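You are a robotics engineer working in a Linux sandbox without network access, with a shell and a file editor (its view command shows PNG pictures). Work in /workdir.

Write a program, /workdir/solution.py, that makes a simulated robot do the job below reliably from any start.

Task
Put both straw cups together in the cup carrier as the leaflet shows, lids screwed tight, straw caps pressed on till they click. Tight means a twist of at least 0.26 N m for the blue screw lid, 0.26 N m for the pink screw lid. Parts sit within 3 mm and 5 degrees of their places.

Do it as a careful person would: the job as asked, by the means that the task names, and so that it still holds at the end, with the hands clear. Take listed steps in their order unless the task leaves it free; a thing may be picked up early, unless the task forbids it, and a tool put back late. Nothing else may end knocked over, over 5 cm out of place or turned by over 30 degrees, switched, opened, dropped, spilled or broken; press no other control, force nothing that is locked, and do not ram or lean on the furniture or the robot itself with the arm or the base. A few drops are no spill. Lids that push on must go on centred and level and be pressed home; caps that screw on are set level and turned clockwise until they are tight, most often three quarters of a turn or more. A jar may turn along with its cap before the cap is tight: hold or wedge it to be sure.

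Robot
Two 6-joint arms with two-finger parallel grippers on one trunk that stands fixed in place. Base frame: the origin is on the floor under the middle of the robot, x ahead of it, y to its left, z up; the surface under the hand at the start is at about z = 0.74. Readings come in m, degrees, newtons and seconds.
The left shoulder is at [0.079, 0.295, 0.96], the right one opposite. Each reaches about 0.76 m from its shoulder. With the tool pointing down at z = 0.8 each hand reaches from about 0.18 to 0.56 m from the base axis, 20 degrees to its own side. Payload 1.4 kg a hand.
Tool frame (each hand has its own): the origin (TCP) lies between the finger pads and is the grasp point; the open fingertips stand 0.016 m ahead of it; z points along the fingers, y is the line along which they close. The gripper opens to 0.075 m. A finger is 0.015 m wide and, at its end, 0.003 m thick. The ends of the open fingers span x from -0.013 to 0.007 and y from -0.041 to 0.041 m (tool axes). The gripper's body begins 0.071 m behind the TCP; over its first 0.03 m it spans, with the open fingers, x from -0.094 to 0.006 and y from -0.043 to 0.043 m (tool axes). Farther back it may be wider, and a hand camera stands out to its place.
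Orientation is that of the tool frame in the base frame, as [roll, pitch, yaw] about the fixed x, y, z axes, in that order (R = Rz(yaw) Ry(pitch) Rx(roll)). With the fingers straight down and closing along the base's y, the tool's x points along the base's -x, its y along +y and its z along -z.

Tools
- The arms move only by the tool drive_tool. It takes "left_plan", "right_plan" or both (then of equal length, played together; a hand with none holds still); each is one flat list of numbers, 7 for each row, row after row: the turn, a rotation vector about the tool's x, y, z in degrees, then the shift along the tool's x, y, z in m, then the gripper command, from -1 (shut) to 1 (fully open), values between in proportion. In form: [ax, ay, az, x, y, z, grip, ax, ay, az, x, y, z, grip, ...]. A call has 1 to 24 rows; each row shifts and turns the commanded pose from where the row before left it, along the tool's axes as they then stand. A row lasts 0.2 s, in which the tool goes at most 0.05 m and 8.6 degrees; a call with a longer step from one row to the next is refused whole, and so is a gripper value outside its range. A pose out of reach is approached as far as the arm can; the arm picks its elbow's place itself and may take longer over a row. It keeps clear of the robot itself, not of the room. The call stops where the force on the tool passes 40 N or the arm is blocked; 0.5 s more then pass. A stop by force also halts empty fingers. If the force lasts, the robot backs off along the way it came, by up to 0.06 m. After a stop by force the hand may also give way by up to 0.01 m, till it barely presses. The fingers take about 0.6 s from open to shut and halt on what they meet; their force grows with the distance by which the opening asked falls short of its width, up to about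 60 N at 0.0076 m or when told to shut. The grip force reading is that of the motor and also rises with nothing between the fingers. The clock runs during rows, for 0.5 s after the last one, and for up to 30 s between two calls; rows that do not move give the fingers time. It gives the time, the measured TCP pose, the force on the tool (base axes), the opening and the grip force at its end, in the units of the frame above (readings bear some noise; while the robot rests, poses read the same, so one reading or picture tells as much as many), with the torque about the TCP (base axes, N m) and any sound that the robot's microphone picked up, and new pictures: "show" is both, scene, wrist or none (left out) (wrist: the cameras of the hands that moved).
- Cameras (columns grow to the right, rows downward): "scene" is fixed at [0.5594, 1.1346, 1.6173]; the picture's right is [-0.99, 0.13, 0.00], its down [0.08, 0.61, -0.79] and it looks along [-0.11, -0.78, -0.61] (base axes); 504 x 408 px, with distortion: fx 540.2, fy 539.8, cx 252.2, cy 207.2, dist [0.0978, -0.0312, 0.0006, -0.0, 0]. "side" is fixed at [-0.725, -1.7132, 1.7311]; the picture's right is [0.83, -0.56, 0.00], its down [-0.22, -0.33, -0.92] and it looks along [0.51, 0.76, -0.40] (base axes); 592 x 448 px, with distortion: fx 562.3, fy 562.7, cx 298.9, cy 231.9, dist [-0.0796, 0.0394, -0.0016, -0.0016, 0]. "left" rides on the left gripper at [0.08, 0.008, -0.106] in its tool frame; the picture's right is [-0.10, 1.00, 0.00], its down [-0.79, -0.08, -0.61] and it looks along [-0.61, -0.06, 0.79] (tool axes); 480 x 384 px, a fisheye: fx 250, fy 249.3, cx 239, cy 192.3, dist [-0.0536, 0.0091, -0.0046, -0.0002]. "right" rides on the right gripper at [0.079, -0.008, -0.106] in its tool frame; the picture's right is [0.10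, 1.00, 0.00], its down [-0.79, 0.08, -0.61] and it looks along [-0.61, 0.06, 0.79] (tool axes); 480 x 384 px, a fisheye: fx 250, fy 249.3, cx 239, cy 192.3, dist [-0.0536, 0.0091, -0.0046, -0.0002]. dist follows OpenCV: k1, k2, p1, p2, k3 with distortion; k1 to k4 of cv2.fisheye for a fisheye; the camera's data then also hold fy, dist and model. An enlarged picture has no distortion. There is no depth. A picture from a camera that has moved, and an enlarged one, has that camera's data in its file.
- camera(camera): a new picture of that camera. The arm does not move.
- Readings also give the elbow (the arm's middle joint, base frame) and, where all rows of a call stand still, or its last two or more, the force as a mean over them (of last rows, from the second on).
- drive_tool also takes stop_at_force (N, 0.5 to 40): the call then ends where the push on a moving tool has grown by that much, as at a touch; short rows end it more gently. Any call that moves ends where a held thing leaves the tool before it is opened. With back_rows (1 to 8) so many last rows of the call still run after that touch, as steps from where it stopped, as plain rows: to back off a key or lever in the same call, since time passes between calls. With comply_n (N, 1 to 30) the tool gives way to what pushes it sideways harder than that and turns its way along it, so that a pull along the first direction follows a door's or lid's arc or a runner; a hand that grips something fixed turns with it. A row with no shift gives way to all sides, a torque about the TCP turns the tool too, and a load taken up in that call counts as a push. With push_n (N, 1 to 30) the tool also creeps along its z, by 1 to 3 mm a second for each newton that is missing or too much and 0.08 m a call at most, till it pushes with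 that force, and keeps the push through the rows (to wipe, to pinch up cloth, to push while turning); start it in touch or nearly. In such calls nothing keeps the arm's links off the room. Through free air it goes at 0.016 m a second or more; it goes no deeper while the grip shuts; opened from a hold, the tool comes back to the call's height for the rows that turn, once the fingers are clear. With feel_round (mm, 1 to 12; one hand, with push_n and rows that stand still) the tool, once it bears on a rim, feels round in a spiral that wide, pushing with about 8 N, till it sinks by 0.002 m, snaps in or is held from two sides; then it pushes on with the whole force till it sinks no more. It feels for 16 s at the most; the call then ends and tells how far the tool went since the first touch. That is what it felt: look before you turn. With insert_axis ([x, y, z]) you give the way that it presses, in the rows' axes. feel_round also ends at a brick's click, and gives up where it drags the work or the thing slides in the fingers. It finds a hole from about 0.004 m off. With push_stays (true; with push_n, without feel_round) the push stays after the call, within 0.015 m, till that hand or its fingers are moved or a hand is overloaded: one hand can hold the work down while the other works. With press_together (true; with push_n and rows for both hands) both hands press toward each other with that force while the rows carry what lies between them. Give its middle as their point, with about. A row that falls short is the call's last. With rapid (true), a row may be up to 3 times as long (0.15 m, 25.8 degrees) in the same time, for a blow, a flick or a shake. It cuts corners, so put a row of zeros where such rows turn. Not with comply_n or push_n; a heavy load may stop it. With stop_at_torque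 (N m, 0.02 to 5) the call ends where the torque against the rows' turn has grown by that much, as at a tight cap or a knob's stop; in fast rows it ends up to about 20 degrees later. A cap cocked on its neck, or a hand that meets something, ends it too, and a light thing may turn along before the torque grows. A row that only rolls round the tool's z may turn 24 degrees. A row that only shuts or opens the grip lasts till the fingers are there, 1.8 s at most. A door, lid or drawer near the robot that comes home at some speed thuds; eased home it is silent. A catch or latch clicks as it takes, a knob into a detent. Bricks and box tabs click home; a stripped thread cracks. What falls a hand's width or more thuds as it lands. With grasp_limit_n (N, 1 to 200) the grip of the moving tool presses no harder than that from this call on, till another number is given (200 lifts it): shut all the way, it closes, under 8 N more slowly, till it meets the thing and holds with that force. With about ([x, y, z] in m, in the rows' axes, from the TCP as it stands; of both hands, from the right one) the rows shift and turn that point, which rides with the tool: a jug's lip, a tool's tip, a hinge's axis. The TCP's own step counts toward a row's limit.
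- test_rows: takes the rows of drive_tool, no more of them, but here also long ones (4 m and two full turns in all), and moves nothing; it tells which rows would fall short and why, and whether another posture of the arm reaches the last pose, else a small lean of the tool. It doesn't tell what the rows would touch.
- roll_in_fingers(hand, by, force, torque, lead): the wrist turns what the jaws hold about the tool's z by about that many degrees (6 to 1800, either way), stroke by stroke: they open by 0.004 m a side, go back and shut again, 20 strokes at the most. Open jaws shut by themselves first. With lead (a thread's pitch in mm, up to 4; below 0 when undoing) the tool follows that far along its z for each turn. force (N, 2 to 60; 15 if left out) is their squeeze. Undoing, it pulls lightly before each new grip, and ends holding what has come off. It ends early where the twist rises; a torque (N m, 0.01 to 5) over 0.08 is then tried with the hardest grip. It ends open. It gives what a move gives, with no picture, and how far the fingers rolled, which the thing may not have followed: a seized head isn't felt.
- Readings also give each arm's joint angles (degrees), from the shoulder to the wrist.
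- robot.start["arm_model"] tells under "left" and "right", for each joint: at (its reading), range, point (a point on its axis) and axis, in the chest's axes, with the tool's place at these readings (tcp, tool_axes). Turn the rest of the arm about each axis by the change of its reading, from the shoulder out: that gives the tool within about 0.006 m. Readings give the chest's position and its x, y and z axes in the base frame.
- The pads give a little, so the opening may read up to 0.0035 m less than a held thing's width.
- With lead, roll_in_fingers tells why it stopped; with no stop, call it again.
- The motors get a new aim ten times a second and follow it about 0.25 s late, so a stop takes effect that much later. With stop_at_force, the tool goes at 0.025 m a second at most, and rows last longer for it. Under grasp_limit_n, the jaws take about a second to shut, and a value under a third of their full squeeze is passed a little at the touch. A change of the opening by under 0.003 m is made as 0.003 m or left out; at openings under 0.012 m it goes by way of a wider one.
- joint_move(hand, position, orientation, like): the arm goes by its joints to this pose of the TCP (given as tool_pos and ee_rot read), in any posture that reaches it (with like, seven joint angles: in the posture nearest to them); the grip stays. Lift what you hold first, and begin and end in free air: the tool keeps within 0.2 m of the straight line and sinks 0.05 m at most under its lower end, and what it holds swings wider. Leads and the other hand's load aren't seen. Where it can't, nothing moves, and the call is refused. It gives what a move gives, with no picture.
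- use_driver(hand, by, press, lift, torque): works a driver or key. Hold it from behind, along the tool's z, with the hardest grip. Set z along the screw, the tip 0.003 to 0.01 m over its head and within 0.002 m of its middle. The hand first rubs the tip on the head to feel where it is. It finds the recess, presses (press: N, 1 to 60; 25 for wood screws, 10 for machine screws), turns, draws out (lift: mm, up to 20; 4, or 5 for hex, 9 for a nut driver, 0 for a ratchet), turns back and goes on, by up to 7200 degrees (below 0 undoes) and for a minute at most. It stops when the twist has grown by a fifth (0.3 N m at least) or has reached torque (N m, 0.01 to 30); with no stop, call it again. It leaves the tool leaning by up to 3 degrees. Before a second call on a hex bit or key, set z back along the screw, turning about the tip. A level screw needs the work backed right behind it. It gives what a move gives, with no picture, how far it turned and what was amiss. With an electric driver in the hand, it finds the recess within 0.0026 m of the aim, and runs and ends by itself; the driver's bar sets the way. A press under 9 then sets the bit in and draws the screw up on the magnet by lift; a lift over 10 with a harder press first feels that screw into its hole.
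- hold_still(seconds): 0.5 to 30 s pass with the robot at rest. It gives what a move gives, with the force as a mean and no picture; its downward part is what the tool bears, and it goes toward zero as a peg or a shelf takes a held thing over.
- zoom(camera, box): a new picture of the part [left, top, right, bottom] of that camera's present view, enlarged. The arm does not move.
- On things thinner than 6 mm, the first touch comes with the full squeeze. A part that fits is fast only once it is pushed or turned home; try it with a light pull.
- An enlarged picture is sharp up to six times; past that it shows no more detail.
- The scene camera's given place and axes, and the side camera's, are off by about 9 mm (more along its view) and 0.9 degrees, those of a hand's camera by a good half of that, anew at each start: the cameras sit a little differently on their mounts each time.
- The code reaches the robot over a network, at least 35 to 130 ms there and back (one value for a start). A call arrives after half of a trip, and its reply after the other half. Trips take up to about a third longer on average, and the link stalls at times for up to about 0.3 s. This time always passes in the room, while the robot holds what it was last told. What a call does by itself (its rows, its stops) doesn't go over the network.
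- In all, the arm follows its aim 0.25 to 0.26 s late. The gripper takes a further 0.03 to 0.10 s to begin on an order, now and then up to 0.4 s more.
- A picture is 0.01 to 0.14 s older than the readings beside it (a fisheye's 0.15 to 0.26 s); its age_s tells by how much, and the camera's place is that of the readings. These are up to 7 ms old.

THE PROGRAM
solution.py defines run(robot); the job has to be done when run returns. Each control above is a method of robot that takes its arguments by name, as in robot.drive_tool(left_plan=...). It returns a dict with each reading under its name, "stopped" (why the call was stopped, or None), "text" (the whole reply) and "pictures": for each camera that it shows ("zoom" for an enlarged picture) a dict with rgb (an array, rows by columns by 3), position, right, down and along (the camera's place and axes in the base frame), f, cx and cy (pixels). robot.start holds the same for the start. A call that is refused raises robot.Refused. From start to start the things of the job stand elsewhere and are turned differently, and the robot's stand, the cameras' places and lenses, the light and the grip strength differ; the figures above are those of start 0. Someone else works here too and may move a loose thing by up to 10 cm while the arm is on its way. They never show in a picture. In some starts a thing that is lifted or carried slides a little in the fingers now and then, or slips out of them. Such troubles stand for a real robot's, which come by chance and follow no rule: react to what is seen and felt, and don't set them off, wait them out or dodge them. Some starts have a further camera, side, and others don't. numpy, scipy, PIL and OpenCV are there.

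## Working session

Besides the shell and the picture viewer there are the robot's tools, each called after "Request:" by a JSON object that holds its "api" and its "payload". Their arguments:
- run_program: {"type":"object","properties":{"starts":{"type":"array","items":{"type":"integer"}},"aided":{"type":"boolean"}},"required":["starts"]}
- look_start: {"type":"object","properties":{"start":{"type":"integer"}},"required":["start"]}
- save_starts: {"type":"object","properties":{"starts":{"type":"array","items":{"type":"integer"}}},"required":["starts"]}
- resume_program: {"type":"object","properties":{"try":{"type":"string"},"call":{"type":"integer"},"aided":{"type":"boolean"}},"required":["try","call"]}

Start 0 reads:
time_s: 0.0
left_tool_pos: [0.3234, 0.2204, 0.9775]
left_ee_rot: [179.9, -1.4, 179.8]
left_ft_force: [0.1, 0.5, 0.0]
left_torque: [-0.01, 0.0, 0.0]
left_finger_gap: 0.075
left_finger_force: 0.1
left_joint angles: [14.5, 11.1, 0.0, 93.2, 77.1, 89.8, 14.2]
left_elbow: [0.1289, 0.282, 1.219]
right_tool_pos: [0.2918, -0.4177, 1.0005]
right_ee_rot: [-179.1, -0.4, 179.8]
right_ft_force: [1.5, -0.5, 0.0]
right_torque: [-0.02, -0.01, -0.01]
right_finger_gap: 0.075
right_finger_force: 0.0
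right_joint angles: [-22.6, 6.2, 0.0, 93.5, 80.4, 91.0, -22.5]
right_elbow: [0.105, -0.3189, 1.2219]
chest position: [0.0001, 0.0, 0.96]
chest axes: [[1.0, 0.0, 0.0], [0.0, 1.0, 0.0], [0.0, 0.0, 1.0]]
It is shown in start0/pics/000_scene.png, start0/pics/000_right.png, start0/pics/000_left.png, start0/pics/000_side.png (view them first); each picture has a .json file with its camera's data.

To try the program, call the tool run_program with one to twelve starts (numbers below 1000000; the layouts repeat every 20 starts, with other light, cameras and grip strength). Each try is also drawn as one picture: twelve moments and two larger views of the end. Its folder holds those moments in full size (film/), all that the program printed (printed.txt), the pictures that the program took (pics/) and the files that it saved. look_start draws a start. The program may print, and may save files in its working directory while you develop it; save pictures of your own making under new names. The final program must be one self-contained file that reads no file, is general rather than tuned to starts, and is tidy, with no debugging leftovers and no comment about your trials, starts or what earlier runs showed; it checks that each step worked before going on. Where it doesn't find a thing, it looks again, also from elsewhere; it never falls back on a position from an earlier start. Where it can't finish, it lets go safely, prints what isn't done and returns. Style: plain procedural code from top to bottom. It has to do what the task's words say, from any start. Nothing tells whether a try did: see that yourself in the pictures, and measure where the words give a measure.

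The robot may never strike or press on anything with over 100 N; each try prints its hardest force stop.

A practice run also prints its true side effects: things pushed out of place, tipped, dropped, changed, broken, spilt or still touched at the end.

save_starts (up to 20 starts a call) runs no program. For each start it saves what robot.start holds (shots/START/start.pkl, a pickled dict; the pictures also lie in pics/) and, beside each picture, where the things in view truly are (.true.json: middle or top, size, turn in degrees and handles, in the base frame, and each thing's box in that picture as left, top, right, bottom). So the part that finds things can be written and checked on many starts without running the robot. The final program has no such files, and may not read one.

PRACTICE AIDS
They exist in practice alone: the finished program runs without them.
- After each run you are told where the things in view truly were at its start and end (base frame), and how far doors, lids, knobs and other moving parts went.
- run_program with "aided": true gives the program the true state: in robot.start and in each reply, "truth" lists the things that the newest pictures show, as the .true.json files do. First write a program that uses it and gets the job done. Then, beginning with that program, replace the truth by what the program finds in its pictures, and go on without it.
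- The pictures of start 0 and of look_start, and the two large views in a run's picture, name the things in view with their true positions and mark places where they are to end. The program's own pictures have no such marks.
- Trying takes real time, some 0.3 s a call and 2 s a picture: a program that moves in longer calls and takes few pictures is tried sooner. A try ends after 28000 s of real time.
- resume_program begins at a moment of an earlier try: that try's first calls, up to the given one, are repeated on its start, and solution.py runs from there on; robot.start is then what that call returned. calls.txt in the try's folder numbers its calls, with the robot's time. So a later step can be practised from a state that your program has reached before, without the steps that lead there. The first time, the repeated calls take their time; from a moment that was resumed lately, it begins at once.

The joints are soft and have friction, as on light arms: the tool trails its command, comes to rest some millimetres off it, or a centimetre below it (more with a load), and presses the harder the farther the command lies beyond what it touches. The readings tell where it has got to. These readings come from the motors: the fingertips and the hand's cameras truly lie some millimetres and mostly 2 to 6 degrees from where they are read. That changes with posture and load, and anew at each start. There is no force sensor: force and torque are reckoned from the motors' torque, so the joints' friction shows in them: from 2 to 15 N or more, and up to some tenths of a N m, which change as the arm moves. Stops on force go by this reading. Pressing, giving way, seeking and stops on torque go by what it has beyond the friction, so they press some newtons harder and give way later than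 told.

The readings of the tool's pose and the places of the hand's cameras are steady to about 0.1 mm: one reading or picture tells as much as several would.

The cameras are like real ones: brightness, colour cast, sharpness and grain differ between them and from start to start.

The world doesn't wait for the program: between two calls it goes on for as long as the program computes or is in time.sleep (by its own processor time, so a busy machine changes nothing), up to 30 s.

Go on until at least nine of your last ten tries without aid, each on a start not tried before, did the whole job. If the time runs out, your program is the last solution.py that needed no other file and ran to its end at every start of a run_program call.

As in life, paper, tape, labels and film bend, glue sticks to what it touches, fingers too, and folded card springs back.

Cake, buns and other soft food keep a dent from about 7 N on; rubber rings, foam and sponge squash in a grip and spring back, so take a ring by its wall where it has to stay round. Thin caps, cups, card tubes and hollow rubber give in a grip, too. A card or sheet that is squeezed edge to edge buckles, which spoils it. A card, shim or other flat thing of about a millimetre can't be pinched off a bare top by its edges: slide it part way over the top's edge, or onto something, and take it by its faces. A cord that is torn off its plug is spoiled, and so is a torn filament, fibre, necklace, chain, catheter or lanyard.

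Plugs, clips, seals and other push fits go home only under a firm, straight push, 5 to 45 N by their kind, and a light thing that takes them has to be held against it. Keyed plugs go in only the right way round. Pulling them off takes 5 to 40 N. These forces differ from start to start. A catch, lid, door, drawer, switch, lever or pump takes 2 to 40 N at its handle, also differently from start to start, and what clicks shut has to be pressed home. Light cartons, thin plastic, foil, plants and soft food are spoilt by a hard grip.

```bash
cd /workdir; ls -laR . | head -50; cat start0/pics/*.json; nproc; free -g; python3 -c "import cv2, scipy, numpy; print(cv2.__version__, scipy.__version__, numpy.__version__)"
```

```text
.:
total 16
drwxr-xr-x  4 agent agent 4096 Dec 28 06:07 .
drwxr-xr-x 22 root  root  4096 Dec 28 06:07 ..
drwxr-xr-x  2 agent agent 4096 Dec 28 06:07 pics
drwxr-xr-x  3 agent agent 4096 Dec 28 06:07 start0

./pics:
total 8
drwxr-xr-x 2 agent agent 4096 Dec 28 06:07 .
drwxr-xr-x 4 agent agent 4096 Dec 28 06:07 ..

./start0:
total 12
drwxr-xr-x 3 agent agent 4096 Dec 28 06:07 .
drwxr-xr-x 4 agent agent 4096 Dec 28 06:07 ..
drwxr-xr-x 2 agent agent 4096 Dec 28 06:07 pics

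./start0/pics:
total 1212
drwxr-xr-x 2 agent agent   4096 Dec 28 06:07 .
drwxr-xr-x 3 agent agent   4096 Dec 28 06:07 ..
-rw-r--r-- 1 agent agent    276 Jan  1  1970 000_left.json
-rw-r--r-- 1 agent agent 255958 Jan  1  1970 000_left.png
-rw-r--r-- 1 agent agent    277 Jan  1  1970 000_right.json
-rw-r--r-- 1 agent agent 277900 Jan  1  1970 000_right.png
-rw-r--r-- 1 agent agent    272 Jan  1  1970 000_scene.json
-rw-r--r-- 1 agent agent 295334 Jan  1  1970 000_scene.png
-rw-r--r-- 1 agent agent    277 Jan  1  1970 000_side.json
-rw-r--r-- 1 agent agent 377962 Jan  1  1970 000_side.png
{"position": [0.2467, 0.2285, 1.0852], "right": [0.101, 0.9949, 0.0003], "down": [0.8023, -0.0817, 0.5913], "along": [0.5883, -0.0595, -0.8065], "f": 250.0, "cx": 239.0, "cy": 192.3, "fy": 249.3, "dist": [-0.0536, 0.0091, -0.0046, -0.0002], "model": "fisheye", "age_s": 0.214}{"position": [0.2132, -0.4236, 1.1062], "right": [-0.0955, 0.9954, -0.0134], "down": [0.793, 0.0842, 0.6034], "along": [0.6018, 0.0471, -0.7973], "f": 250.0, "cx": 239.0, "cy": 192.3, "fy": 249.3, "dist": [-0.0536, 0.0091, -0.0046, -0.0002], "model": "fisheye", "age_s": 0.237}{"position": [0.5594, 1.1346, 1.6173], "right": [-0.9911, 0.133, 0.0], "down": [0.0815, 0.607, -0.7905], "along": [-0.1051, -0.7835, -0.6124], "f": 540.2, "cx": 252.2, "cy": 207.2, "fy": 539.8, "dist": [0.0978, -0.0312, 0.0006, -0.0, 0], "model": "radial", "age_s": 0.069}{"position": [-0.725, -1.7132, 1.7311], "right": [0.8291, -0.5592, 0.0], "down": [-0.223, -0.3307, -0.917], "along": [0.5128, 0.7603, -0.3988], "f": 562.3, "cx": 298.9, "cy": 231.9, "fy": 562.7, "dist": [-0.0796, 0.0394, -0.0016, -0.0016, 0], "model": "radial", "age_s": 0.096}2
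               total        used        free      shared  buff/cache   available
Mem:               3           0           3           0           0           3
Swap:              0           0           0
4.12.0 1.16.1 2.3.5
```

View /workdir/start0/pics/000_scene.png

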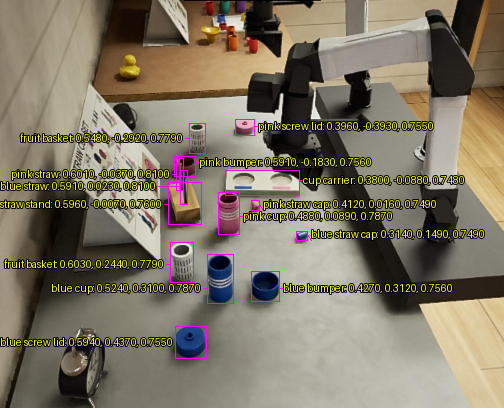

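View /workdir/start0/pics/000_right.png

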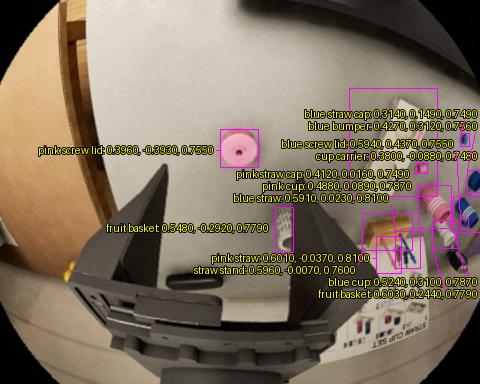

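View /workdir/start0/pics/000_left.png

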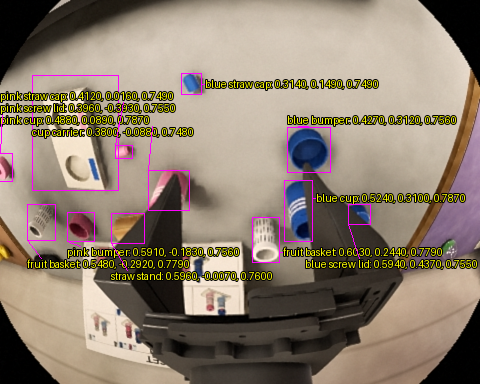

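View /workdir/start0/pics/000_side.png

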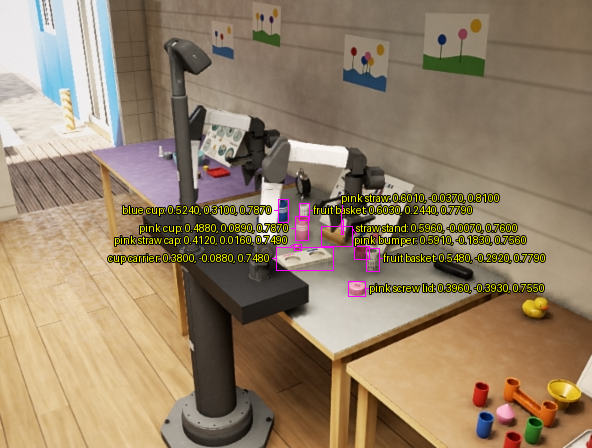

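Request:
{"api": "save_starts", "payload": {"starts": [0,1,2,3,4,5,6,7,8,9,10,11,12,13,14,15,16,17,18,19]}}

```text
shots/0: start.pkl, pics/000_scene.true.json, pics/000_right.true.json, pics/000_left.true.json, pics/000_side.true.json
shots/1: start.pkl, pics/000_scene.true.json, pics/000_right.true.json, pics/000_left.true.json, pics/000_side.true.json
shots/2: start.pkl, pics/000_scene.true.json, pics/000_right.true.json, pics/000_left.true.json, pics/000_side.true.json
shots/3: start.pkl, pics/000_scene.true.json, pics/000_right.true.json, pics/000_left.true.json, pics/000_side.true.json
shots/4: start.pkl, pics/000_scene.true.json, pics/000_right.true.json, pics/000_left.true.json, pics/000_side.true.json
shots/5: start.pkl, pics/000_scene.true.json, pics/000_right.true.json, pics/000_left.true.json, pics/000_side.true.json
shots/6: start.pkl, pics/000_scene.true.json, pics/000_right.true.json, pics/000_left.true.json, pics/000_side.true.json
shots/7: start.pkl, pics/000_scene.true.json, pics/000_right.true.json, pics/000_left.true.json, pics/000_side.true.json
shots/8: start.pkl, pics/000_scene.true.json, pics/000_right.true.json, pics/000_left.true.json, pics/000_side.true.json
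shots/9: start.pkl, pics/000_scene.true.json, pics/000_right.true.json, pics/000_left.true.json, pics/000_side.true.json
shots/10: start.pkl, pics/000_scene.true.json, pics/000_right.true.json, pics/000_left.true.json, pics/000_side.true.json
shots/11: start.pkl, pics/000_scene.true.json, pics/000_right.true.json, pics/000_left.true.json, pics/000_side.true.json
shots/12: start.pkl, pics/000_scene.true.json, pics/000_right.true.json, pics/000_left.true.json, pics/000_side.true.json
shots/13: start.pkl, pics/000_scene.true.json, pics/000_right.true.json, pics/000_left.true.json, pics/000_side.true.json
shots/14: start.pkl, pics/000_scene.true.json, pics/000_right.true.json, pics/000_left.true.json, pics/000_side.true.json
shots/15: start.pkl, pics/000_scene.true.json, pics/000_right.true.json, pics/000_left.true.json, pics/000_side.true.json
shots/16: start.pkl, pics/000_scene.true.json, pics/000_right.true.json, pics/000_left.true.json, pics/000_side.true.json
shots/17: start.pkl, pics/000_scene.true.json, pics/000_right.true.json, pics/000_left.true.json, pics/000_side.true.json
shots/18: start.pkl, pics/000_scene.true.json, pics/000_right.true.json, pics/000_left.true.json, pics/000_side.true.json
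shots/19: start.pkl, pics/000_scene.true.json, pics/000_right.true.json, pics/000_left.true.json, pics/000_side.true.json
```

```bash
cd /workdir; ls -R shots/0; cat shots/0/pics/000_scene.true.json; echo; python3 -c "
import pickle
s=pickle.load(open('shots/0/start.pkl','rb'))
for k,v in s.items():
    if k=='pictures':
        for c,p in v.items(): print(c,{a:(b if a!='rgb' else b.shape) for a,b in p.items()})
    else: print(k,':',v)
"
```

```text
shots/0:
pics
start.pkl

shots/0/pics:
000_left.json
000_left.png
000_left.true.json
000_right.json
000_right.png
000_right.true.json
000_scene.json
000_scene.png
000_scene.true.json
000_side.json
000_side.png
000_side.true.json
{"time_s": 0.0, "things": [{"name": "cup carrier", "centre": [0.38, -0.088, 0.748], "size": [0.2, 0.098, 0.017], "yaw": 172.0, "tilt": 0, "foot_top_z": [0.74, 0.757], "box": [225, 170, 299, 195]}, {"name": "blue bumper", "centre": [0.427, 0.312, 0.756], "size": [0.059, 0.059, 0.032], "yaw": 15.0, "tilt": 0, "foot_top_z": [0.74, 0.772], "box": [251, 271, 279, 301]}, {"name": "blue cup", "centre": [0.524, 0.31, 0.787], "size": [0.052, 0.052, 0.094], "yaw": -95.0, "tilt": 0, "foot_top_z": [0.74, 0.834], "box": [207, 254, 233, 303]}, {"name": "fruit basket", "centre": [0.603, 0.244, 0.779], "size": [0.046, 0.046, 0.079], "yaw": -90.0, "tilt": 0, "foot_top_z": [0.74, 0.819], "box": [170, 242, 193, 282]}, {"name": "blue straw", "centre": [0.591, 0.023, 0.81], "size": [0.014, 0.014, 0.13], "yaw": 10.0, "tilt": 0, "foot_top_z": [0.745, 0.875], "box": [180, 170, 187, 204]}, {"name": "pink bumper", "centre": [0.591, -0.183, 0.756], "size": [0.059, 0.059, 0.032], "yaw": -31.0, "tilt": 0, "foot_top_z": [0.74, 0.772], "box": [174, 156, 195, 176]}, {"name": "pink cup", "centre": [0.488, 0.089, 0.787], "size": [0.052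, 0.052, 0.094], "yaw": -71.0, "tilt": 0, "foot_top_z": [0.74, 0.834], "box": [218, 192, 239, 234]}, {"name": "fruit basket", "centre": [0.548, -0.292, 0.779], "size": [0.046, 0.046, 0.079], "yaw": -79.0, "tilt": 0, "foot_top_z": [0.74, 0.819], "box": [189, 123, 205, 153]}, {"name": "pink straw", "centre": [0.601, -0.037, 0.81], "size": [0.014, 0.014, 0.13], "yaw": 10.0, "tilt": 0, "foot_top_z": [0.745, 0.875], "box": [176, 158, 183, 190]}, {"name": "blue screw lid", "centre": [0.594, 0.437, 0.755], "size": [0.057, 0.057, 0.03], "yaw": -153.0, "tilt": 0, "foot_top_z": [0.74, 0.77], "box": [175, 326, 206, 358]}, {"name": "blue straw cap", "centre": [0.314, 0.149, 0.749], "size": [0.018, 0.018, 0.024], "yaw": 17.0, "tilt": 89, "foot_top_z": [0.74, 0.758], "box": [296, 231, 307, 240]}, {"name": "pink screw lid", "centre": [0.396, -0.393, 0.755], "size": [0.057, 0.057, 0.03], "yaw": -80.0, "tilt": 0, "foot_top_z": [0.74, 0.77], "box": [235, 119, 254, 135]}, {"name": "pink straw cap", "centre": [0.412, 0.016, 0.749], "size": [0.018, 0.018, 0.024], "yaw": -76.0, "tilt": 89, "foot_top_z": [0.74, 0.758], "box": [251, 200, 259, 210]}, {"name": "straw stand", "centre": [0.596, -0.007, 0.76], "size": [0.12, 0.06, 0.04], "yaw": -80.0, "tilt": 0, "foot_top_z": [0.74, 0.78], "box": [168, 182, 201, 224]}]}
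stopped : None
text : time_s: 0.0
left_tool_pos: [0.3234, 0.2204, 0.9775]
left_ee_rot: [179.9, -1.4, 179.8]
left_ft_force: [0.1, 0.5, 0.0]
left_torque: [-0.01, 0.0, 0.0]
left_finger_gap: 0.075
left_finger_force: 0.1
left_joint angles: [14.5, 11.1, 0.0, 93.2, 77.1, 89.8, 14.2]
left_elbow: [0.1289, 0.282, 1.219]
right_tool_pos: [0.2918, -0.4177, 1.0005]
right_ee_rot: [-179.1, -0.4, 179.8]
right_ft_force: [1.5, -0.5, 0.0]
right_torque: [-0.02, -0.01, -0.01]
right_finger_gap: 0.075
right_finger_force: 0.0
right_joint angles: [-22.6, 6.2, 0.0, 93.5, 80.4, 91.0, -22.5]
right_elbow: [0.105, -0.3189, 1.2219]
chest position: [0.0001, 0.0, 0.96]
chest axes: [[1.0, 0.0, 0.0], [0.0, 1.0, 0.0], [0.0, 0.0, 1.0]]
time_s : 0.0
left_tool_pos : [0.3234, 0.2204, 0.9775]
left_ee_rot : [179.9, -1.4, 179.8]
left_ft_force : [0.1, 0.5, 0.0]
left_torque : [-0.01, 0.0, 0.0]
left_finger_gap : 0.075
left_finger_force : 0.1
left_joint angles : [14.5, 11.1, 0.0, 93.2, 77.1, 89.8, 14.2]
left_elbow : [0.1289, 0.282, 1.219]
right_tool_pos : [0.2918, -0.4177, 1.0005]
right_ee_rot : [-179.1, -0.4, 179.8]
right_ft_force : [1.5, -0.5, 0.0]
right_torque : [-0.02, -0.01, -0.01]
right_finger_gap : 0.075
right_finger_force : 0.0
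right_joint angles : [-22.6, 6.2, 0.0, 93.5, 80.4, 91.0, -22.5]
right_elbow : [0.105, -0.3189, 1.2219]
chest position : [0.0001, 0.0, 0.96]
chest axes : [[1.0, 0.0, 0.0], [0.0, 1.0, 0.0], [0.0, 0.0, 1.0]]
scene {'position': array([0.5594, 1.1346, 1.6173]), 'right': array([-0.9911,  0.133 ,  0.    ]), 'down': array([ 0.0815,  0.607 , -0.7905]), 'along': array([-0.1051, -0.7835, -0.6124]), 'f': 540.2, 'cx': 252.2, 'cy': 207.2, 'fy': 539.8, 'dist': array([ 0.0978, -0.0312,  0.0006, -0.    ,  0.    ]), 'model': 'radial', 'age_s': 0.069, 'rgb': (408, 504, 3)}
right {'position': array([ 0.2132, -0.4236,  1.1062]), 'right': array([-0.0955,  0.9954, -0.0134]), 'down': array([0.793 , 0.0842, 0.6034]), 'along': array([ 0.6018,  0.0471, -0.7973]), 'f': 250.0, 'cx': 239.0, 'cy': 192.3, 'fy': 249.3, 'dist': array([-0.0536,  0.0091, -0.0046, -0.0002]), 'model': 'fisheye', 'age_s': 0.237, 'rgb': (384, 480, 3)}
left {'position': array([0.2467, 0.2285, 1.0852]), 'right': array([1.010e-01, 9.949e-01, 3.000e-04]), 'down': array([ 0.8023, -0.0817,  0.5913]), 'along': array([ 0.5883, -0.0595, -0.8065]), 'f': 250.0, 'cx': 239.0, 'cy': 192.3, 'fy': 249.3, 'dist': array([-0.0536,  0.0091, -0.0046, -0.0002]), 'model': 'fisheye', 'age_s': 0.214, 'rgb': (384, 480, 3)}
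side {'position': array([-0.725 , -1.7132,  1.7311]), 'right': array([ 0.8291, -0.5592,  0.    ]), 'down': array([-0.223 , -0.3307, -0.917 ]), 'along': array([ 0.5128,  0.7603, -0.3988]), 'f': 562.3, 'cx': 298.9, 'cy': 231.9, 'fy': 562.7, 'dist': array([-0.0796,  0.0394, -0.0016, -0.0016,  0.    ]), 'model': 'radial', 'age_s': 0.096, 'rgb': (448, 592, 3)}
arm_model : {'left': {'at': [14.46, 11.11, 0.0, 93.16, 77.1, 89.78, 14.21], 'range': [[-148.0, 173.0], [-88.0, 118.0], [0.0, 0.0], [2.0, 175.0], [-88.0, 88.0], [2.0, 178.0], [-118.0, 118.0]], 'point': [[0.06, 0.3, -0.0409], [0.0794, 0.295, 0.0], [0.0794, 0.295, 0.0], [0.1286, 0.2823, 0.259], [0.3729, 0.2193, 0.2568], [0.4094, 0.2099, 0.1819], [0.3703, 0.2198, 0.1475]], 'axis': [[0.0, 0.0, -1.0], [0.2497, 0.9683, 0.0], [0.0, 0.0, 0.0], [0.2497, 0.9683, 0.0], [0.2497, 0.9683, 0.0], [0.9681, -0.2496, -0.0239], [0.0241, -0.0023, 0.9997]], 'slides': [False, False, False, False, False, False, False], 'tcp': [0.3232, 0.2203, 0.0176], 'tool_axes': [[-0.9997, 0.0043, 0.0242], [0.0043, 1.0, 0.0022], [-0.0241, 0.0023, -0.9997]]}, 'right': {'at': [-22.65, 6.22, 0.0, 93.45, 80.41, 90.95, -22.5], 'range': [[-148.0, 173.0], [-88.0, 118.0], [0.0, 0.0], [2.0, 175.0], [-88.0, 88.0], [2.0, 178.0], [-118.0, 118.0]], 'point': [[0.06, -0.3, -0.0409], [0.0785, -0.3077, 0.0], [0.0785, -0.3077, 0.0], [0.1049, -0.3187, 0.2624], [0.3371, -0.4156, 0.2804], [0.3734, -0.4308, 0.2064], [0.3367, -0.4161, 0.1711]], 'axis': [[0.0, 0.0, 1.0], [0.3851, 0.9229, 0.0], [0.0, 0.0, 0.0], [0.3851, 0.9229, 0.0], [0.3851, 0.9229, 0.0], [-0.9229, 0.3851, 0.0013], [-0.0077, -0.0149, -0.9999]], 'slides': [False, False, False, False, False, False, False], 'tcp': [0.2917, -0.4179, 0.0405], 'tool_axes': [[-1.0, 0.0027, 0.0076], [0.0026, 0.9999, -0.0149], [-0.0077, -0.0149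, -0.9999]]}}
```

```bash
cd /workdir; python3 -c "
import pickle,json,glob
import numpy as np, cv2
for i in range(20):
    s=pickle.load(open(f'shots/{i}/start.pkl','rb'))
    print('==',i,list(s['pictures']),s['left_tool_pos'],s['right_tool_pos'],s['chest position'], s['pictures']['scene']['position'], s['pictures']['scene']['rgb'].shape)
    seen={}
    for f in glob.glob(f'shots/{i}/pics/*.true.json'):
        for t in json.load(open(f))['things']:
            seen[(t['name'],tuple(t['centre']))]=t
    for k in sorted(seen):
        t=seen[k]; print('  ',t['name'],t['centre'],t['size'],t['yaw'],t['tilt'],t['foot_top_z'],{a:b for a,b in t.items() if a not in ('name','centre','size','yaw','tilt','foot_top_z','box')})
" > all.txt; head -120 all.txt; grep == all.txt
```

```text
== 0 ['scene', 'right', 'left', 'side'] [0.3234, 0.2204, 0.9775] [0.2918, -0.4177, 1.0005] [0.0001, 0.0, 0.96] [0.5594 1.1346 1.6173] (408, 504, 3)
   blue bumper [0.427, 0.312, 0.756] [0.059, 0.059, 0.032] 15.0 0 [0.74, 0.772] {}
   blue cup [0.524, 0.31, 0.787] [0.052, 0.052, 0.094] -95.0 0 [0.74, 0.834] {}
   blue screw lid [0.594, 0.437, 0.755] [0.057, 0.057, 0.03] -153.0 0 [0.74, 0.77] {}
   blue straw [0.591, 0.023, 0.81] [0.014, 0.014, 0.13] 10.0 0 [0.745, 0.875] {}
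   blue straw cap [0.314, 0.149, 0.749] [0.018, 0.018, 0.024] 17.0 89 [0.74, 0.758] {}
   cup carrier [0.38, -0.088, 0.748] [0.2, 0.098, 0.017] 172.0 0 [0.74, 0.757] {}
   fruit basket [0.548, -0.292, 0.779] [0.046, 0.046, 0.079] -79.0 0 [0.74, 0.819] {}
   fruit basket [0.603, 0.244, 0.779] [0.046, 0.046, 0.079] -90.0 0 [0.74, 0.819] {}
   pink bumper [0.591, -0.183, 0.756] [0.059, 0.059, 0.032] -31.0 0 [0.74, 0.772] {}
   pink cup [0.488, 0.089, 0.787] [0.052, 0.052, 0.094] -71.0 0 [0.74, 0.834] {}
   pink screw lid [0.396, -0.393, 0.755] [0.057, 0.057, 0.03] -80.0 0 [0.74, 0.77] {}
   pink straw [0.601, -0.037, 0.81] [0.014, 0.014, 0.13] 10.0 0 [0.745, 0.875] {}
   pink straw cap [0.412, 0.016, 0.749] [0.018, 0.018, 0.024] -76.0 89 [0.74, 0.758] {}
   straw stand [0.596, -0.007, 0.76] [0.12, 0.06, 0.04] -80.0 0 [0.74, 0.78] {}
== 1 ['scene', 'right', 'left', 'side'] [0.3005, 0.151, 1.001] [0.3012, -0.1387, 0.9603] [-0.0001, -0.0001, 0.96] [ 0.7932 -0.6166  1.3911] (408, 504, 3)
   blue bumper [0.489, 0.303, 0.756] [0.059, 0.059, 0.032] 67.0 0 [0.74, 0.772] {}
   blue cup [0.38, 0.373, 0.787] [0.052, 0.052, 0.094] 87.0 0 [0.74, 0.834] {}
   blue screw lid [0.631, 0.143, 0.755] [0.057, 0.057, 0.03] -156.0 0 [0.74, 0.77] {}
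   blue straw [0.599, 0.028, 0.81] [0.014, 0.014, 0.13] 9.0 0 [0.745, 0.875] {}
   blue straw cap [0.531, 0.44, 0.749] [0.018, 0.018, 0.024] 55.0 89 [0.74, 0.758] {}
   cup carrier [0.406, 0.04, 0.748] [0.2, 0.098, 0.017] -17.0 0 [0.74, 0.757] {}
   fruit basket [0.535, 0.192, 0.779] [0.046, 0.046, 0.079] 84.0 0 [0.74, 0.819] {}
   fruit basket [0.606, -0.324, 0.779] [0.046, 0.046, 0.079] 139.0 0 [0.74, 0.819] {}
   pink bumper [0.607, -0.158, 0.756] [0.059, 0.059, 0.032] -136.0 0 [0.74, 0.772] {}
   pink cup [0.486, -0.137, 0.787] [0.052, 0.052, 0.094] 23.0 0 [0.74, 0.834] {}
   pink screw lid [0.294, -0.274, 0.755] [0.057, 0.057, 0.03] -70.0 0 [0.74, 0.77] {}
   pink straw [0.608, -0.032, 0.81] [0.014, 0.014, 0.13] 9.0 0 [0.745, 0.875] {}
   pink straw cap [0.446, -0.283, 0.749] [0.018, 0.018, 0.024] 45.0 89 [0.74, 0.758] {}
   straw stand [0.603, -0.002, 0.76] [0.12, 0.06, 0.04] -81.0 0 [0.74, 0.78] {}
== 2 ['scene', 'right', 'left', 'side'] [0.2745, 0.0232, 0.9598] [0.2184, -0.5025, 1.0105] [-0.0002, 0.0, 0.9598] [0.263  0.6485 1.3506] (408, 504, 3)
   blue bumper [0.259, -0.053, 0.756] [0.059, 0.059, 0.032] 142.0 0 [0.74, 0.772] {}
   blue cup [0.567, -0.008, 0.787] [0.052, 0.052, 0.094] -79.0 0 [0.74, 0.834] {}
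   blue screw lid [0.412, 0.166, 0.755] [0.057, 0.057, 0.03] -122.0 0 [0.74, 0.77] {}
   blue straw [0.612, -0.106, 0.81] [0.014, 0.014, 0.13] 3.0 0 [0.745, 0.875] {}
   blue straw cap [0.601, 0.249, 0.749] [0.018, 0.018, 0.024] -159.0 89 [0.74, 0.758] {}
   cup carrier [0.424, -0.114, 0.748] [0.2, 0.098, 0.017] -2.0 0 [0.74, 0.757] {}
   fruit basket [0.404, 0.004, 0.779] [0.046, 0.046, 0.079] -142.0 0 [0.74, 0.819] {}
   fruit basket [0.666, -0.36, 0.779] [0.046, 0.046, 0.079] -141.0 0 [0.74, 0.819] {}
   pink bumper [0.454, -0.239, 0.756] [0.059, 0.059, 0.032] -73.0 0 [0.74, 0.772] {}
   pink cup [0.433, -0.333, 0.787] [0.052, 0.052, 0.094] 56.0 0 [0.74, 0.834] {}
   pink screw lid [0.575, -0.327, 0.755] [0.057, 0.057, 0.03] -104.0 0 [0.74, 0.77] {}
   pink straw [0.615, -0.166, 0.81] [0.014, 0.014, 0.13] 3.0 0 [0.745, 0.875] {}
   pink straw cap [0.524, -0.215, 0.749] [0.018, 0.018, 0.024] -100.0 89 [0.74, 0.758] {}
   straw stand [0.614, -0.136, 0.76] [0.12, 0.06, 0.04] -87.0 0 [0.74, 0.78] {}
== 3 ['scene', 'right', 'left', 'side'] [0.2901, 0.4215, 0.9933] [0.2906, -0.1635, 0.9864] [-0.0, -0.0, 0.96] [ 0.7131 -1.1537  1.5823] (408, 504, 3)
   blue bumper [0.281, -0.122, 0.756] [0.059, 0.059, 0.032] 36.0 0 [0.74, 0.772] {}
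   blue cup [0.7, 0.179, 0.787] [0.052, 0.052, 0.094] -87.0 0 [0.74, 0.834] {}
   blue screw lid [0.323, -0.001, 0.755] [0.057, 0.057, 0.03] -92.0 0 [0.74, 0.77] {}
   blue straw [0.56, -0.051, 0.81] [0.014, 0.014, 0.13] 3.0 0 [0.745, 0.875] {}
   blue straw cap [0.574, 0.355, 0.749] [0.018, 0.018, 0.024] -110.0 89 [0.74, 0.758] {}
   cup carrier [0.537, 0.113, 0.748] [0.2, 0.098, 0.017] 81.0 0 [0.74, 0.757] {}
   fruit basket [0.423, 0.032, 0.779] [0.046, 0.046, 0.079] 52.0 0 [0.74, 0.819] {}
   fruit basket [0.587, -0.459, 0.779] [0.046, 0.046, 0.079] 176.0 0 [0.74, 0.819] {}
   pink bumper [0.422, -0.105, 0.756] [0.059, 0.059, 0.032] -164.0 0 [0.74, 0.772] {}
   pink cup [0.374, -0.506, 0.787] [0.052, 0.052, 0.094] 40.0 0 [0.74, 0.834] {}
   pink screw lid [0.359, -0.232, 0.755] [0.057, 0.057, 0.03] 168.0 0 [0.74, 0.77] {}
   pink straw [0.562, -0.111, 0.81] [0.014, 0.014, 0.13] 3.0 0 [0.745, 0.875] {}
   pink straw cap [0.547, -0.28, 0.749] [0.018, 0.018, 0.024] 133.0 89 [0.74, 0.758] {}
   straw stand [0.561, -0.081, 0.76] [0.12, 0.06, 0.04] -87.0 0 [0.74, 0.78] {}
== 4 ['scene', 'right', 'left', 'side'] [0.2693, 0.0415, 0.9855] [0.2753, -0.1889, 1.0155] [0.0, 0.0, 0.9599] [0.7573 0.5182 1.5373] (408, 504, 3)
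   blue bumper [0.557, 0.044, 0.756] [0.059, 0.059, 0.032] -40.0 0 [0.74, 0.772] {}
   blue cup [0.495, 0.16, 0.787] [0.052, 0.052, 0.094] 47.0 0 [0.74, 0.834] {}
   blue screw lid [0.481, 0.332, 0.755] [0.057, 0.057, 0.03] -152.0 0 [0.74, 0.77] {}
   blue straw [0.461, -0.091, 0.81] [0.014, 0.014, 0.13] -24.0 0 [0.745, 0.875] {}
   blue straw cap [0.333, 0.125, 0.749] [0.018, 0.018, 0.024] 173.0 89 [0.74, 0.758] {}
   cup carrier [0.31, -0.115, 0.748] [0.2, 0.098, 0.017] -76.0 0 [0.74, 0.757] {}
   fruit basket [0.357, 0.058, 0.779] [0.046, 0.046, 0.079] 23.0 0 [0.74, 0.819] {}
   fruit basket [0.565, -0.202, 0.779] [0.046, 0.046, 0.079] -106.0 0 [0.74, 0.819] {}
   pink bumper [0.489, -0.531, 0.756] [0.059, 0.059, 0.032] -108.0 0 [0.74, 0.772] {}
   pink cup [0.496, -0.353, 0.787] [0.052, 0.052, 0.094] -47.0 0 [0.74, 0.834] {}
   pink screw lid [0.341, -0.284, 0.755] [0.057, 0.057, 0.03] 74.0 0 [0.74, 0.77] {}
   pink straw [0.437, -0.146, 0.81] [0.014, 0.014, 0.13] -24.0 0 [0.745, 0.875] {}
   pink straw cap [0.457, -0.275, 0.749] [0.018, 0.018, 0.024] -161.0 89 [0.74, 0.758] {}
   straw stand [0.449, -0.119, 0.76] [0.12, 0.06, 0.04] -114.0 0 [0.74, 0.78] {}
== 5 ['scene', 'right', 'left', 'side'] [0.2687, 0.042, 0.9873] [0.3261, -0.2213, 0.9781] [0.0, -0.0001, 0.96] [-0.0318 -1.0611  1.5649] (408, 504, 3)
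   blue bumper [0.394, 0.027, 0.756] [0.059, 0.059, 0.032] 171.0 0 [0.74, 0.772] {}
   blue cup [0.245, -0.013, 0.787] [0.052, 0.052, 0.094] -27.0 0 [0.74, 0.834] {}
   blue screw lid [0.434, 0.191, 0.755] [0.057, 0.057, 0.03] 141.0 0 [0.74, 0.77] {}
   blue straw [0.555, -0.178, 0.81] [0.014, 0.014, 0.13] 13.0 0 [0.745, 0.875] {}
   blue straw cap [0.594, -0.058, 0.749] [0.018, 0.018, 0.024] 21.0 89 [0.74, 0.758] {}
   cup carrier [0.452, -0.14, 0.748] [0.2, 0.098, 0.017] -90.0 0 [0.74, 0.757] {}
   fruit basket [0.351, -0.365, 0.779] [0.046, 0.046, 0.079] -154.0 0 [0.74, 0.819] {}
   fruit basket [0.591, 0.222, 0.779] [0.046, 0.046, 0.079] -90.0 0 [0.74, 0.819] {}
   pink bumper [0.392, -0.474, 0.756] [0.059, 0.059, 0.032] 13.0 0 [0.74, 0.772] {}
   pink cup [0.494, -0.336, 0.787] [0.052, 0.052, 0.094] -178.0 0 [0.74, 0.834] {}
   pink screw lid [0.32, -0.282, 0.755] [0.057, 0.057, 0.03] -159.0 0 [0.74, 0.77] {}
   pink straw [0.569, -0.237, 0.81] [0.014, 0.014, 0.13] 13.0 0 [0.745, 0.875] {}
   pink straw cap [0.717, -0.339, 0.749] [0.018, 0.018, 0.024] 11.0 89 [0.74, 0.758] {}
   straw stand [0.562, -0.208, 0.76] [0.12, 0.06, 0.04] -77.0 0 [0.74, 0.78] {}
== 6 ['scene', 'right', 'left', 'side'] [0.3037, 0.3853, 0.958] [0.2841, -0.272, 0.9578] [-0.0, 0.0002, 0.9599] [-0.084  -0.933   1.7336] (408, 504, 3)
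   blue bumper [0.503, 0.133, 0.756] [0.059, 0.059, 0.032] 116.0 0 [0.74, 0.772] {}
   blue cup [0.614, -0.022, 0.787] [0.052, 0.052, 0.094] -85.0 0 [0.74, 0.834] {}
   blue screw lid [0.41, 0.145, 0.755] [0.057, 0.057, 0.03] 66.0 0 [0.74, 0.77] {}
   blue straw [0.532, -0.097, 0.81] [0.014, 0.014, 0.13] 0.0 0 [0.745, 0.875] {}
   blue straw cap [0.59, 0.068, 0.749] [0.018, 0.018, 0.024] -8.0 89 [0.74, 0.758] {}
   cup carrier [0.32, -0.143, 0.748] [0.2, 0.098, 0.017] -121.0 0 [0.74, 0.757] {}
   fruit basket [0.304, 0.034, 0.779] [0.046, 0.046, 0.079] -144.0 0 [0.74, 0.819] {}
   fruit basket [0.467, -0.232, 0.779] [0.046, 0.046, 0.079] -71.0 0 [0.74, 0.819] {}
   pink bumper [0.428, -0.318, 0.756] [0.059, 0.059, 0.032] 32.0 0 [0.74, 0.772] {}
   pink cup [0.568, -0.269, 0.787] [0.052, 0.052, 0.094] 7.0 0 [0.74, 0.834] {}
   pink screw lid [0.613, -0.427, 0.755] [0.057, 0.057, 0.03] 53.0 0 [0.74, 0.77] {}
   pink straw [0.532, -0.157, 0.81] [0.014, 0.014, 0.13] 0.0 0 [0.745, 0.875] {}
   pink straw cap [0.487, -0.493, 0.749] [0.018, 0.018, 0.024] -83.0 89 [0.74, 0.758] {}
   straw stand [0.532, -0.127, 0.76] [0.12, 0.06, 0.04] -90.0 0 [0.74, 0.78] {}
== 7 ['scene', 'right', 'left', 'side'] [0.3219, 0.0833, 0.9595] [0.2466, -0.4757, 1.001] [-0.0001, -0.0001, 0.9602] [0.7345 0.3538 1.668 ] (408, 504, 3)
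   blue bumper [0.24, 0.156, 0.756] [0.059, 0.059, 0.032] -152.0 0 [0.74, 0.772] {}
   blue cup [0.499, 0.195, 0.787] [0.052, 0.052, 0.094] -58.0 0 [0.74, 0.834] {}
   blue screw lid [0.351, 0.135, 0.755] [0.057, 0.057, 0.03] -119.0 0 [0.74, 0.77] {}
   blue straw [0.531, 0.051, 0.81] [0.014, 0.014, 0.13] -6.0 0 [0.745, 0.875] {}
   blue straw cap [0.61, 0.072, 0.749] [0.018, 0.018, 0.024] 18.0 89 [0.74, 0.758] {}
   cup carrier [0.363, -0.062, 0.748] [0.2, 0.098, 0.017] -90.0 0 [0.74, 0.757] {}
   fruit basket [0.368, 0.323, 0.779] [0.046, 0.046, 0.079] 127.0 0 [0.74, 0.819] {}
   fruit basket [0.42, -0.513, 0.779] [0.046, 0.046, 0.079] -145.0 0 [0.74, 0.819] {}
   pink bumper [0.482, -0.265, 0.756] [0.059, 0.059, 0.032] -5.0 0 [0.74, 0.772] {}
   pink cup [0.571, -0.359, 0.787] [0.052, 0.052, 0.094] -136.0 0 [0.74, 0.834] {}
   pink screw lid [0.322, -0.321, 0.755] [0.057, 0.057, 0.03] -101.0 0 [0.74, 0.77] {}
   pink straw [0.525, -0.009, 0.81] [0.014, 0.014, 0.13] -6.0 0 [0.745, 0.875] {}
   pink straw cap [0.618, -0.176, 0.749] [0.018, 0.018, 0.024] 169.0 89 [0.74, 0.758] {}
   straw stand [0.528, 0.021, 0.76] [0.12, 0.06, 0.04] -96.0 0 [0.74, 0.78] {}
== 0 ['scene', 'right', 'left', 'side'] [0.3234, 0.2204, 0.9775] [0.2918, -0.4177, 1.0005] [0.0001, 0.0, 0.96] [0.5594 1.1346 1.6173] (408, 504, 3)
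== 1 ['scene', 'right', 'left', 'side'] [0.3005, 0.151, 1.001] [0.3012, -0.1387, 0.9603] [-0.0001, -0.0001, 0.96] [ 0.7932 -0.6166  1.3911] (408, 504, 3)
== 2 ['scene', 'right', 'left', 'side'] [0.2745, 0.0232, 0.9598] [0.2184, -0.5025, 1.0105] [-0.0002, 0.0, 0.9598] [0.263  0.6485 1.3506] (408, 504, 3)
== 3 ['scene', 'right', 'left', 'side'] [0.2901, 0.4215, 0.9933] [0.2906, -0.1635, 0.9864] [-0.0, -0.0, 0.96] [ 0.7131 -1.1537  1.5823] (408, 504, 3)
== 4 ['scene', 'right', 'left', 'side'] [0.2693, 0.0415, 0.9855] [0.2753, -0.1889, 1.0155] [0.0, 0.0, 0.9599] [0.7573 0.5182 1.5373] (408, 504, 3)
== 5 ['scene', 'right', 'left', 'side'] [0.2687, 0.042, 0.9873] [0.3261, -0.2213, 0.9781] [0.0, -0.0001, 0.96] [-0.0318 -1.0611  1.5649] (408, 504, 3)
== 6 ['scene', 'right', 'left', 'side'] [0.3037, 0.3853, 0.958] [0.2841, -0.272, 0.9578] [-0.0, 0.0002, 0.9599] [-0.084  -0.933   1.7336] (408, 504, 3)
== 7 ['scene', 'right', 'left', 'side'] [0.3219, 0.0833, 0.9595] [0.2466, -0.4757, 1.001] [-0.0001, -0.0001, 0.9602] [0.7345 0.3538 1.668 ] (408, 504, 3)
== 8 ['scene', 'right', 'left', 'side'] [0.377, 0.2167, 0.9586] [0.2788, -0.4415, 1.0136] [0.0, -0.0001, 0.9601] [ 0.7938 -0.8371  1.8103] (408, 504, 3)
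== 9 ['scene', 'right', 'left', 'side'] [0.3107, 0.1156, 0.9585] [0.3688, -0.2654, 0.9582] [-0.0, 0.0, 0.9601] [0.7261 0.6336 1.8702] (408, 504, 3)
== 10 ['scene', 'right', 'left', 'side'] [0.3404, 0.2982, 0.958] [0.2915, -0.4141, 0.9553] [0.0, 0.0001, 0.9601] [ 0.7999 -0.6592  1.4818] (408, 504, 3)
== 11 ['scene', 'right', 'left', 'side'] [0.299, 0.1459, 0.9961] [0.2592, -0.4695, 0.9566] [-0.0, -0.0, 0.9597] [ 0.0827 -0.5141  1.6395] (408, 504, 3)
== 12 ['scene', 'right', 'left', 'side'] [0.2669, 0.0532, 0.9842] [0.2724, -0.5784, 0.959] [0.0001, -0.0001, 0.96] [0.4661 0.6352 1.377 ] (408, 504, 3)
== 13 ['scene', 'right', 'left', 'side'] [0.2664, 0.0571, 0.9596] [0.2729, -0.192, 1.0251] [-0.0001, -0.0, 0.9604] [0.817  0.3719 1.6027] (408, 504, 3)
== 14 ['scene', 'right', 'left', 'side'] [0.3123, 0.3672, 0.9593] [0.2755, -0.3407, 1.0132] [0.0001, 0.0, 0.96] [0.0654 0.375  1.6805] (408, 504, 3)
== 15 ['scene', 'right', 'left', 'side'] [0.3383, 0.2026, 0.9585] [0.2717, -0.4514, 0.9952] [-0.0001, 0.0001, 0.9601] [ 0.7535 -0.6558  1.5428] (408, 504, 3)
== 16 ['scene', 'right', 'left', 'side'] [0.2604, 0.0885, 1.0011] [0.2979, -0.1501, 0.9986] [0.0, 0.0, 0.9601] [ 0.7574 -0.859   1.7455] (408, 504, 3)
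== 17 ['scene', 'right', 'left', 'side'] [0.3086, 0.1243, 0.9931] [0.3474, -0.1885, 0.9585] [0.0002, -0.0001, 0.9602] [0.4903 0.7091 1.4353] (408, 504, 3)
== 18 ['scene', 'right', 'left', 'side'] [0.3253, 0.0851, 0.9589] [0.3393, -0.2017, 0.9583] [-0.0001, -0.0, 0.9598] [0.7244 0.4202 1.5565] (408, 504, 3)
== 19 ['scene', 'right', 'left', 'side'] [0.2834, 0.4331, 0.9574] [0.34, -0.2003, 0.9576] [-0.0, 0.0002, 0.96] [0.7952 0.5026 1.6139] (408, 504, 3)
```

```bash
cd /workdir; mkdir -p v; python3 -c "
import pickle
import numpy as np, cv2
for k in range(4):
  ims=[]
  for i in range(k*6,k*6+6):
    s=pickle.load(open(f'shots/{i%20}/start.pkl','rb'))
    im=s['pictures']['scene']['rgb']
    c=np.zeros((480,640,3),np.uint8); h,w=im.shape[:2]; c[:min(h,480),:min(w,640)]=im[:480,:640]
    ims.append(c)
  cv2.imwrite(f'v/scenes{k}.png',np.vstack([np.hstack(ims[:3]),np.hstack(ims[3:])])[:,:,::-1])
"
```

```text
(no output)
```

View /workdir/v/scenes0.png

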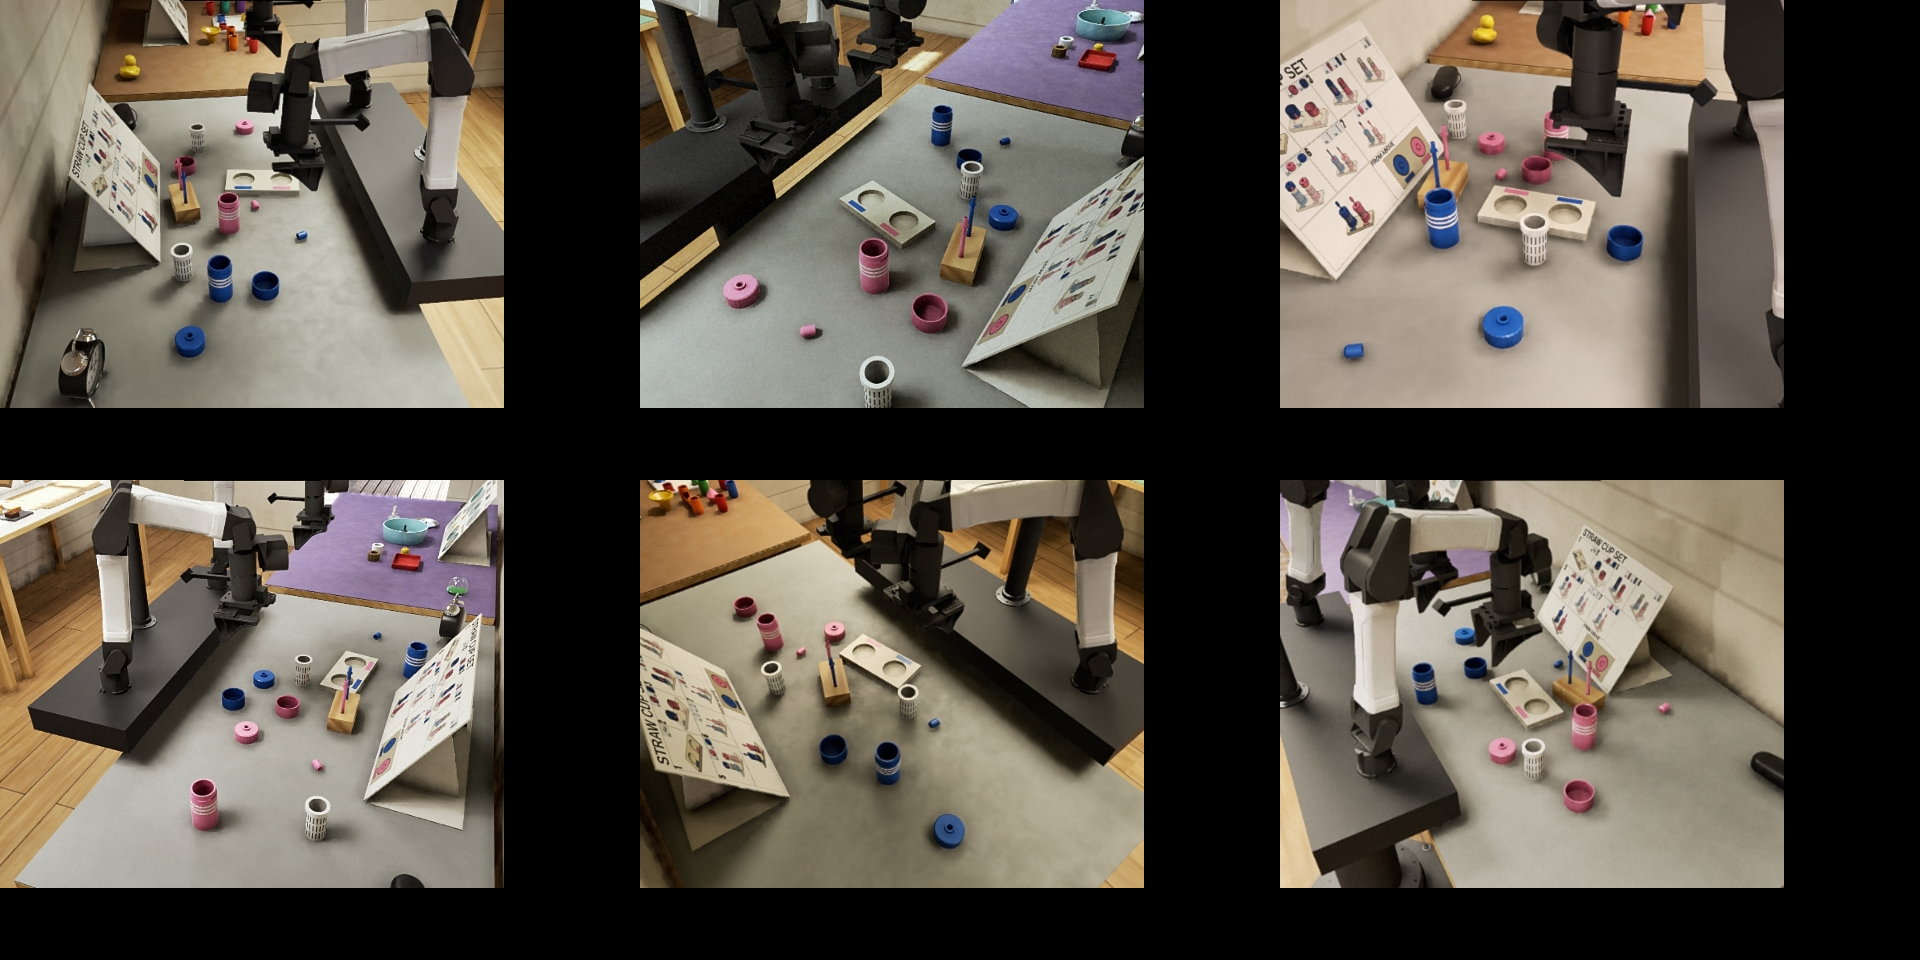

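```bash
cd /workdir; python3 -c "
import pickle,json,glob
import numpy as np, cv2
rows=[]
col={'blue':(200,80,0),'pink':(180,100,255)}
for i in range(20):
    seen={}
    for f in glob.glob(f'shots/{i}/pics/*.true.json'):
        for t in json.load(open(f))['things']:
            seen[(t['name'],tuple(t['centre']))]=t
    im=np.full((300,480,3),255,np.uint8)
    def P(x,y): return (int(240-y*380),int(300-(x)*380))
    for t in seen.values():
        c=col.get(t['name'][:4],(0,0,0)); x,y,z=t['centre']
        if t['name'] in('cup carrier','straw stand'):
            a=np.radians(t['yaw']);u=np.array([np.cos(a),np.sin(a)]);v=np.array([-u[1],u[0]])
            pts=[P(*(np.array([x,y])+u*t['size'][0]/2*p+v*t['size'][1]/2*q)) for p,q in((1,1),(1,-1),(-1,-1),(-1,1))]
            cv2.polylines(im,[np.array(pts)],True,c)
        else:
            cv2.circle(im,P(x,y),int(t['size'][0]/2*380),c,1)
            cv2.putText(im,t['name'].split()[-1][:3],P(x,y),0,.35,c)
    for y in(.3,-.3): cv2.circle(im,P(.06,y),4,(0,0,0),-1); cv2.circle(im,P(.06,y),int(.5*380),(200,200,200),1)
    cv2.putText(im,str(i)+' n=%d'%len(seen),(5,15),0,.5,(0,0,0)); cv2.rectangle(im,(0,0),(479,299),(0,0,0))
    rows.append(im)
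cv2.imwrite('v/layouts.png',np.vstack([np.hstack(rows[k*4:k*4+4]) for k in range(5)]))
"
```

```text
(no output)
```

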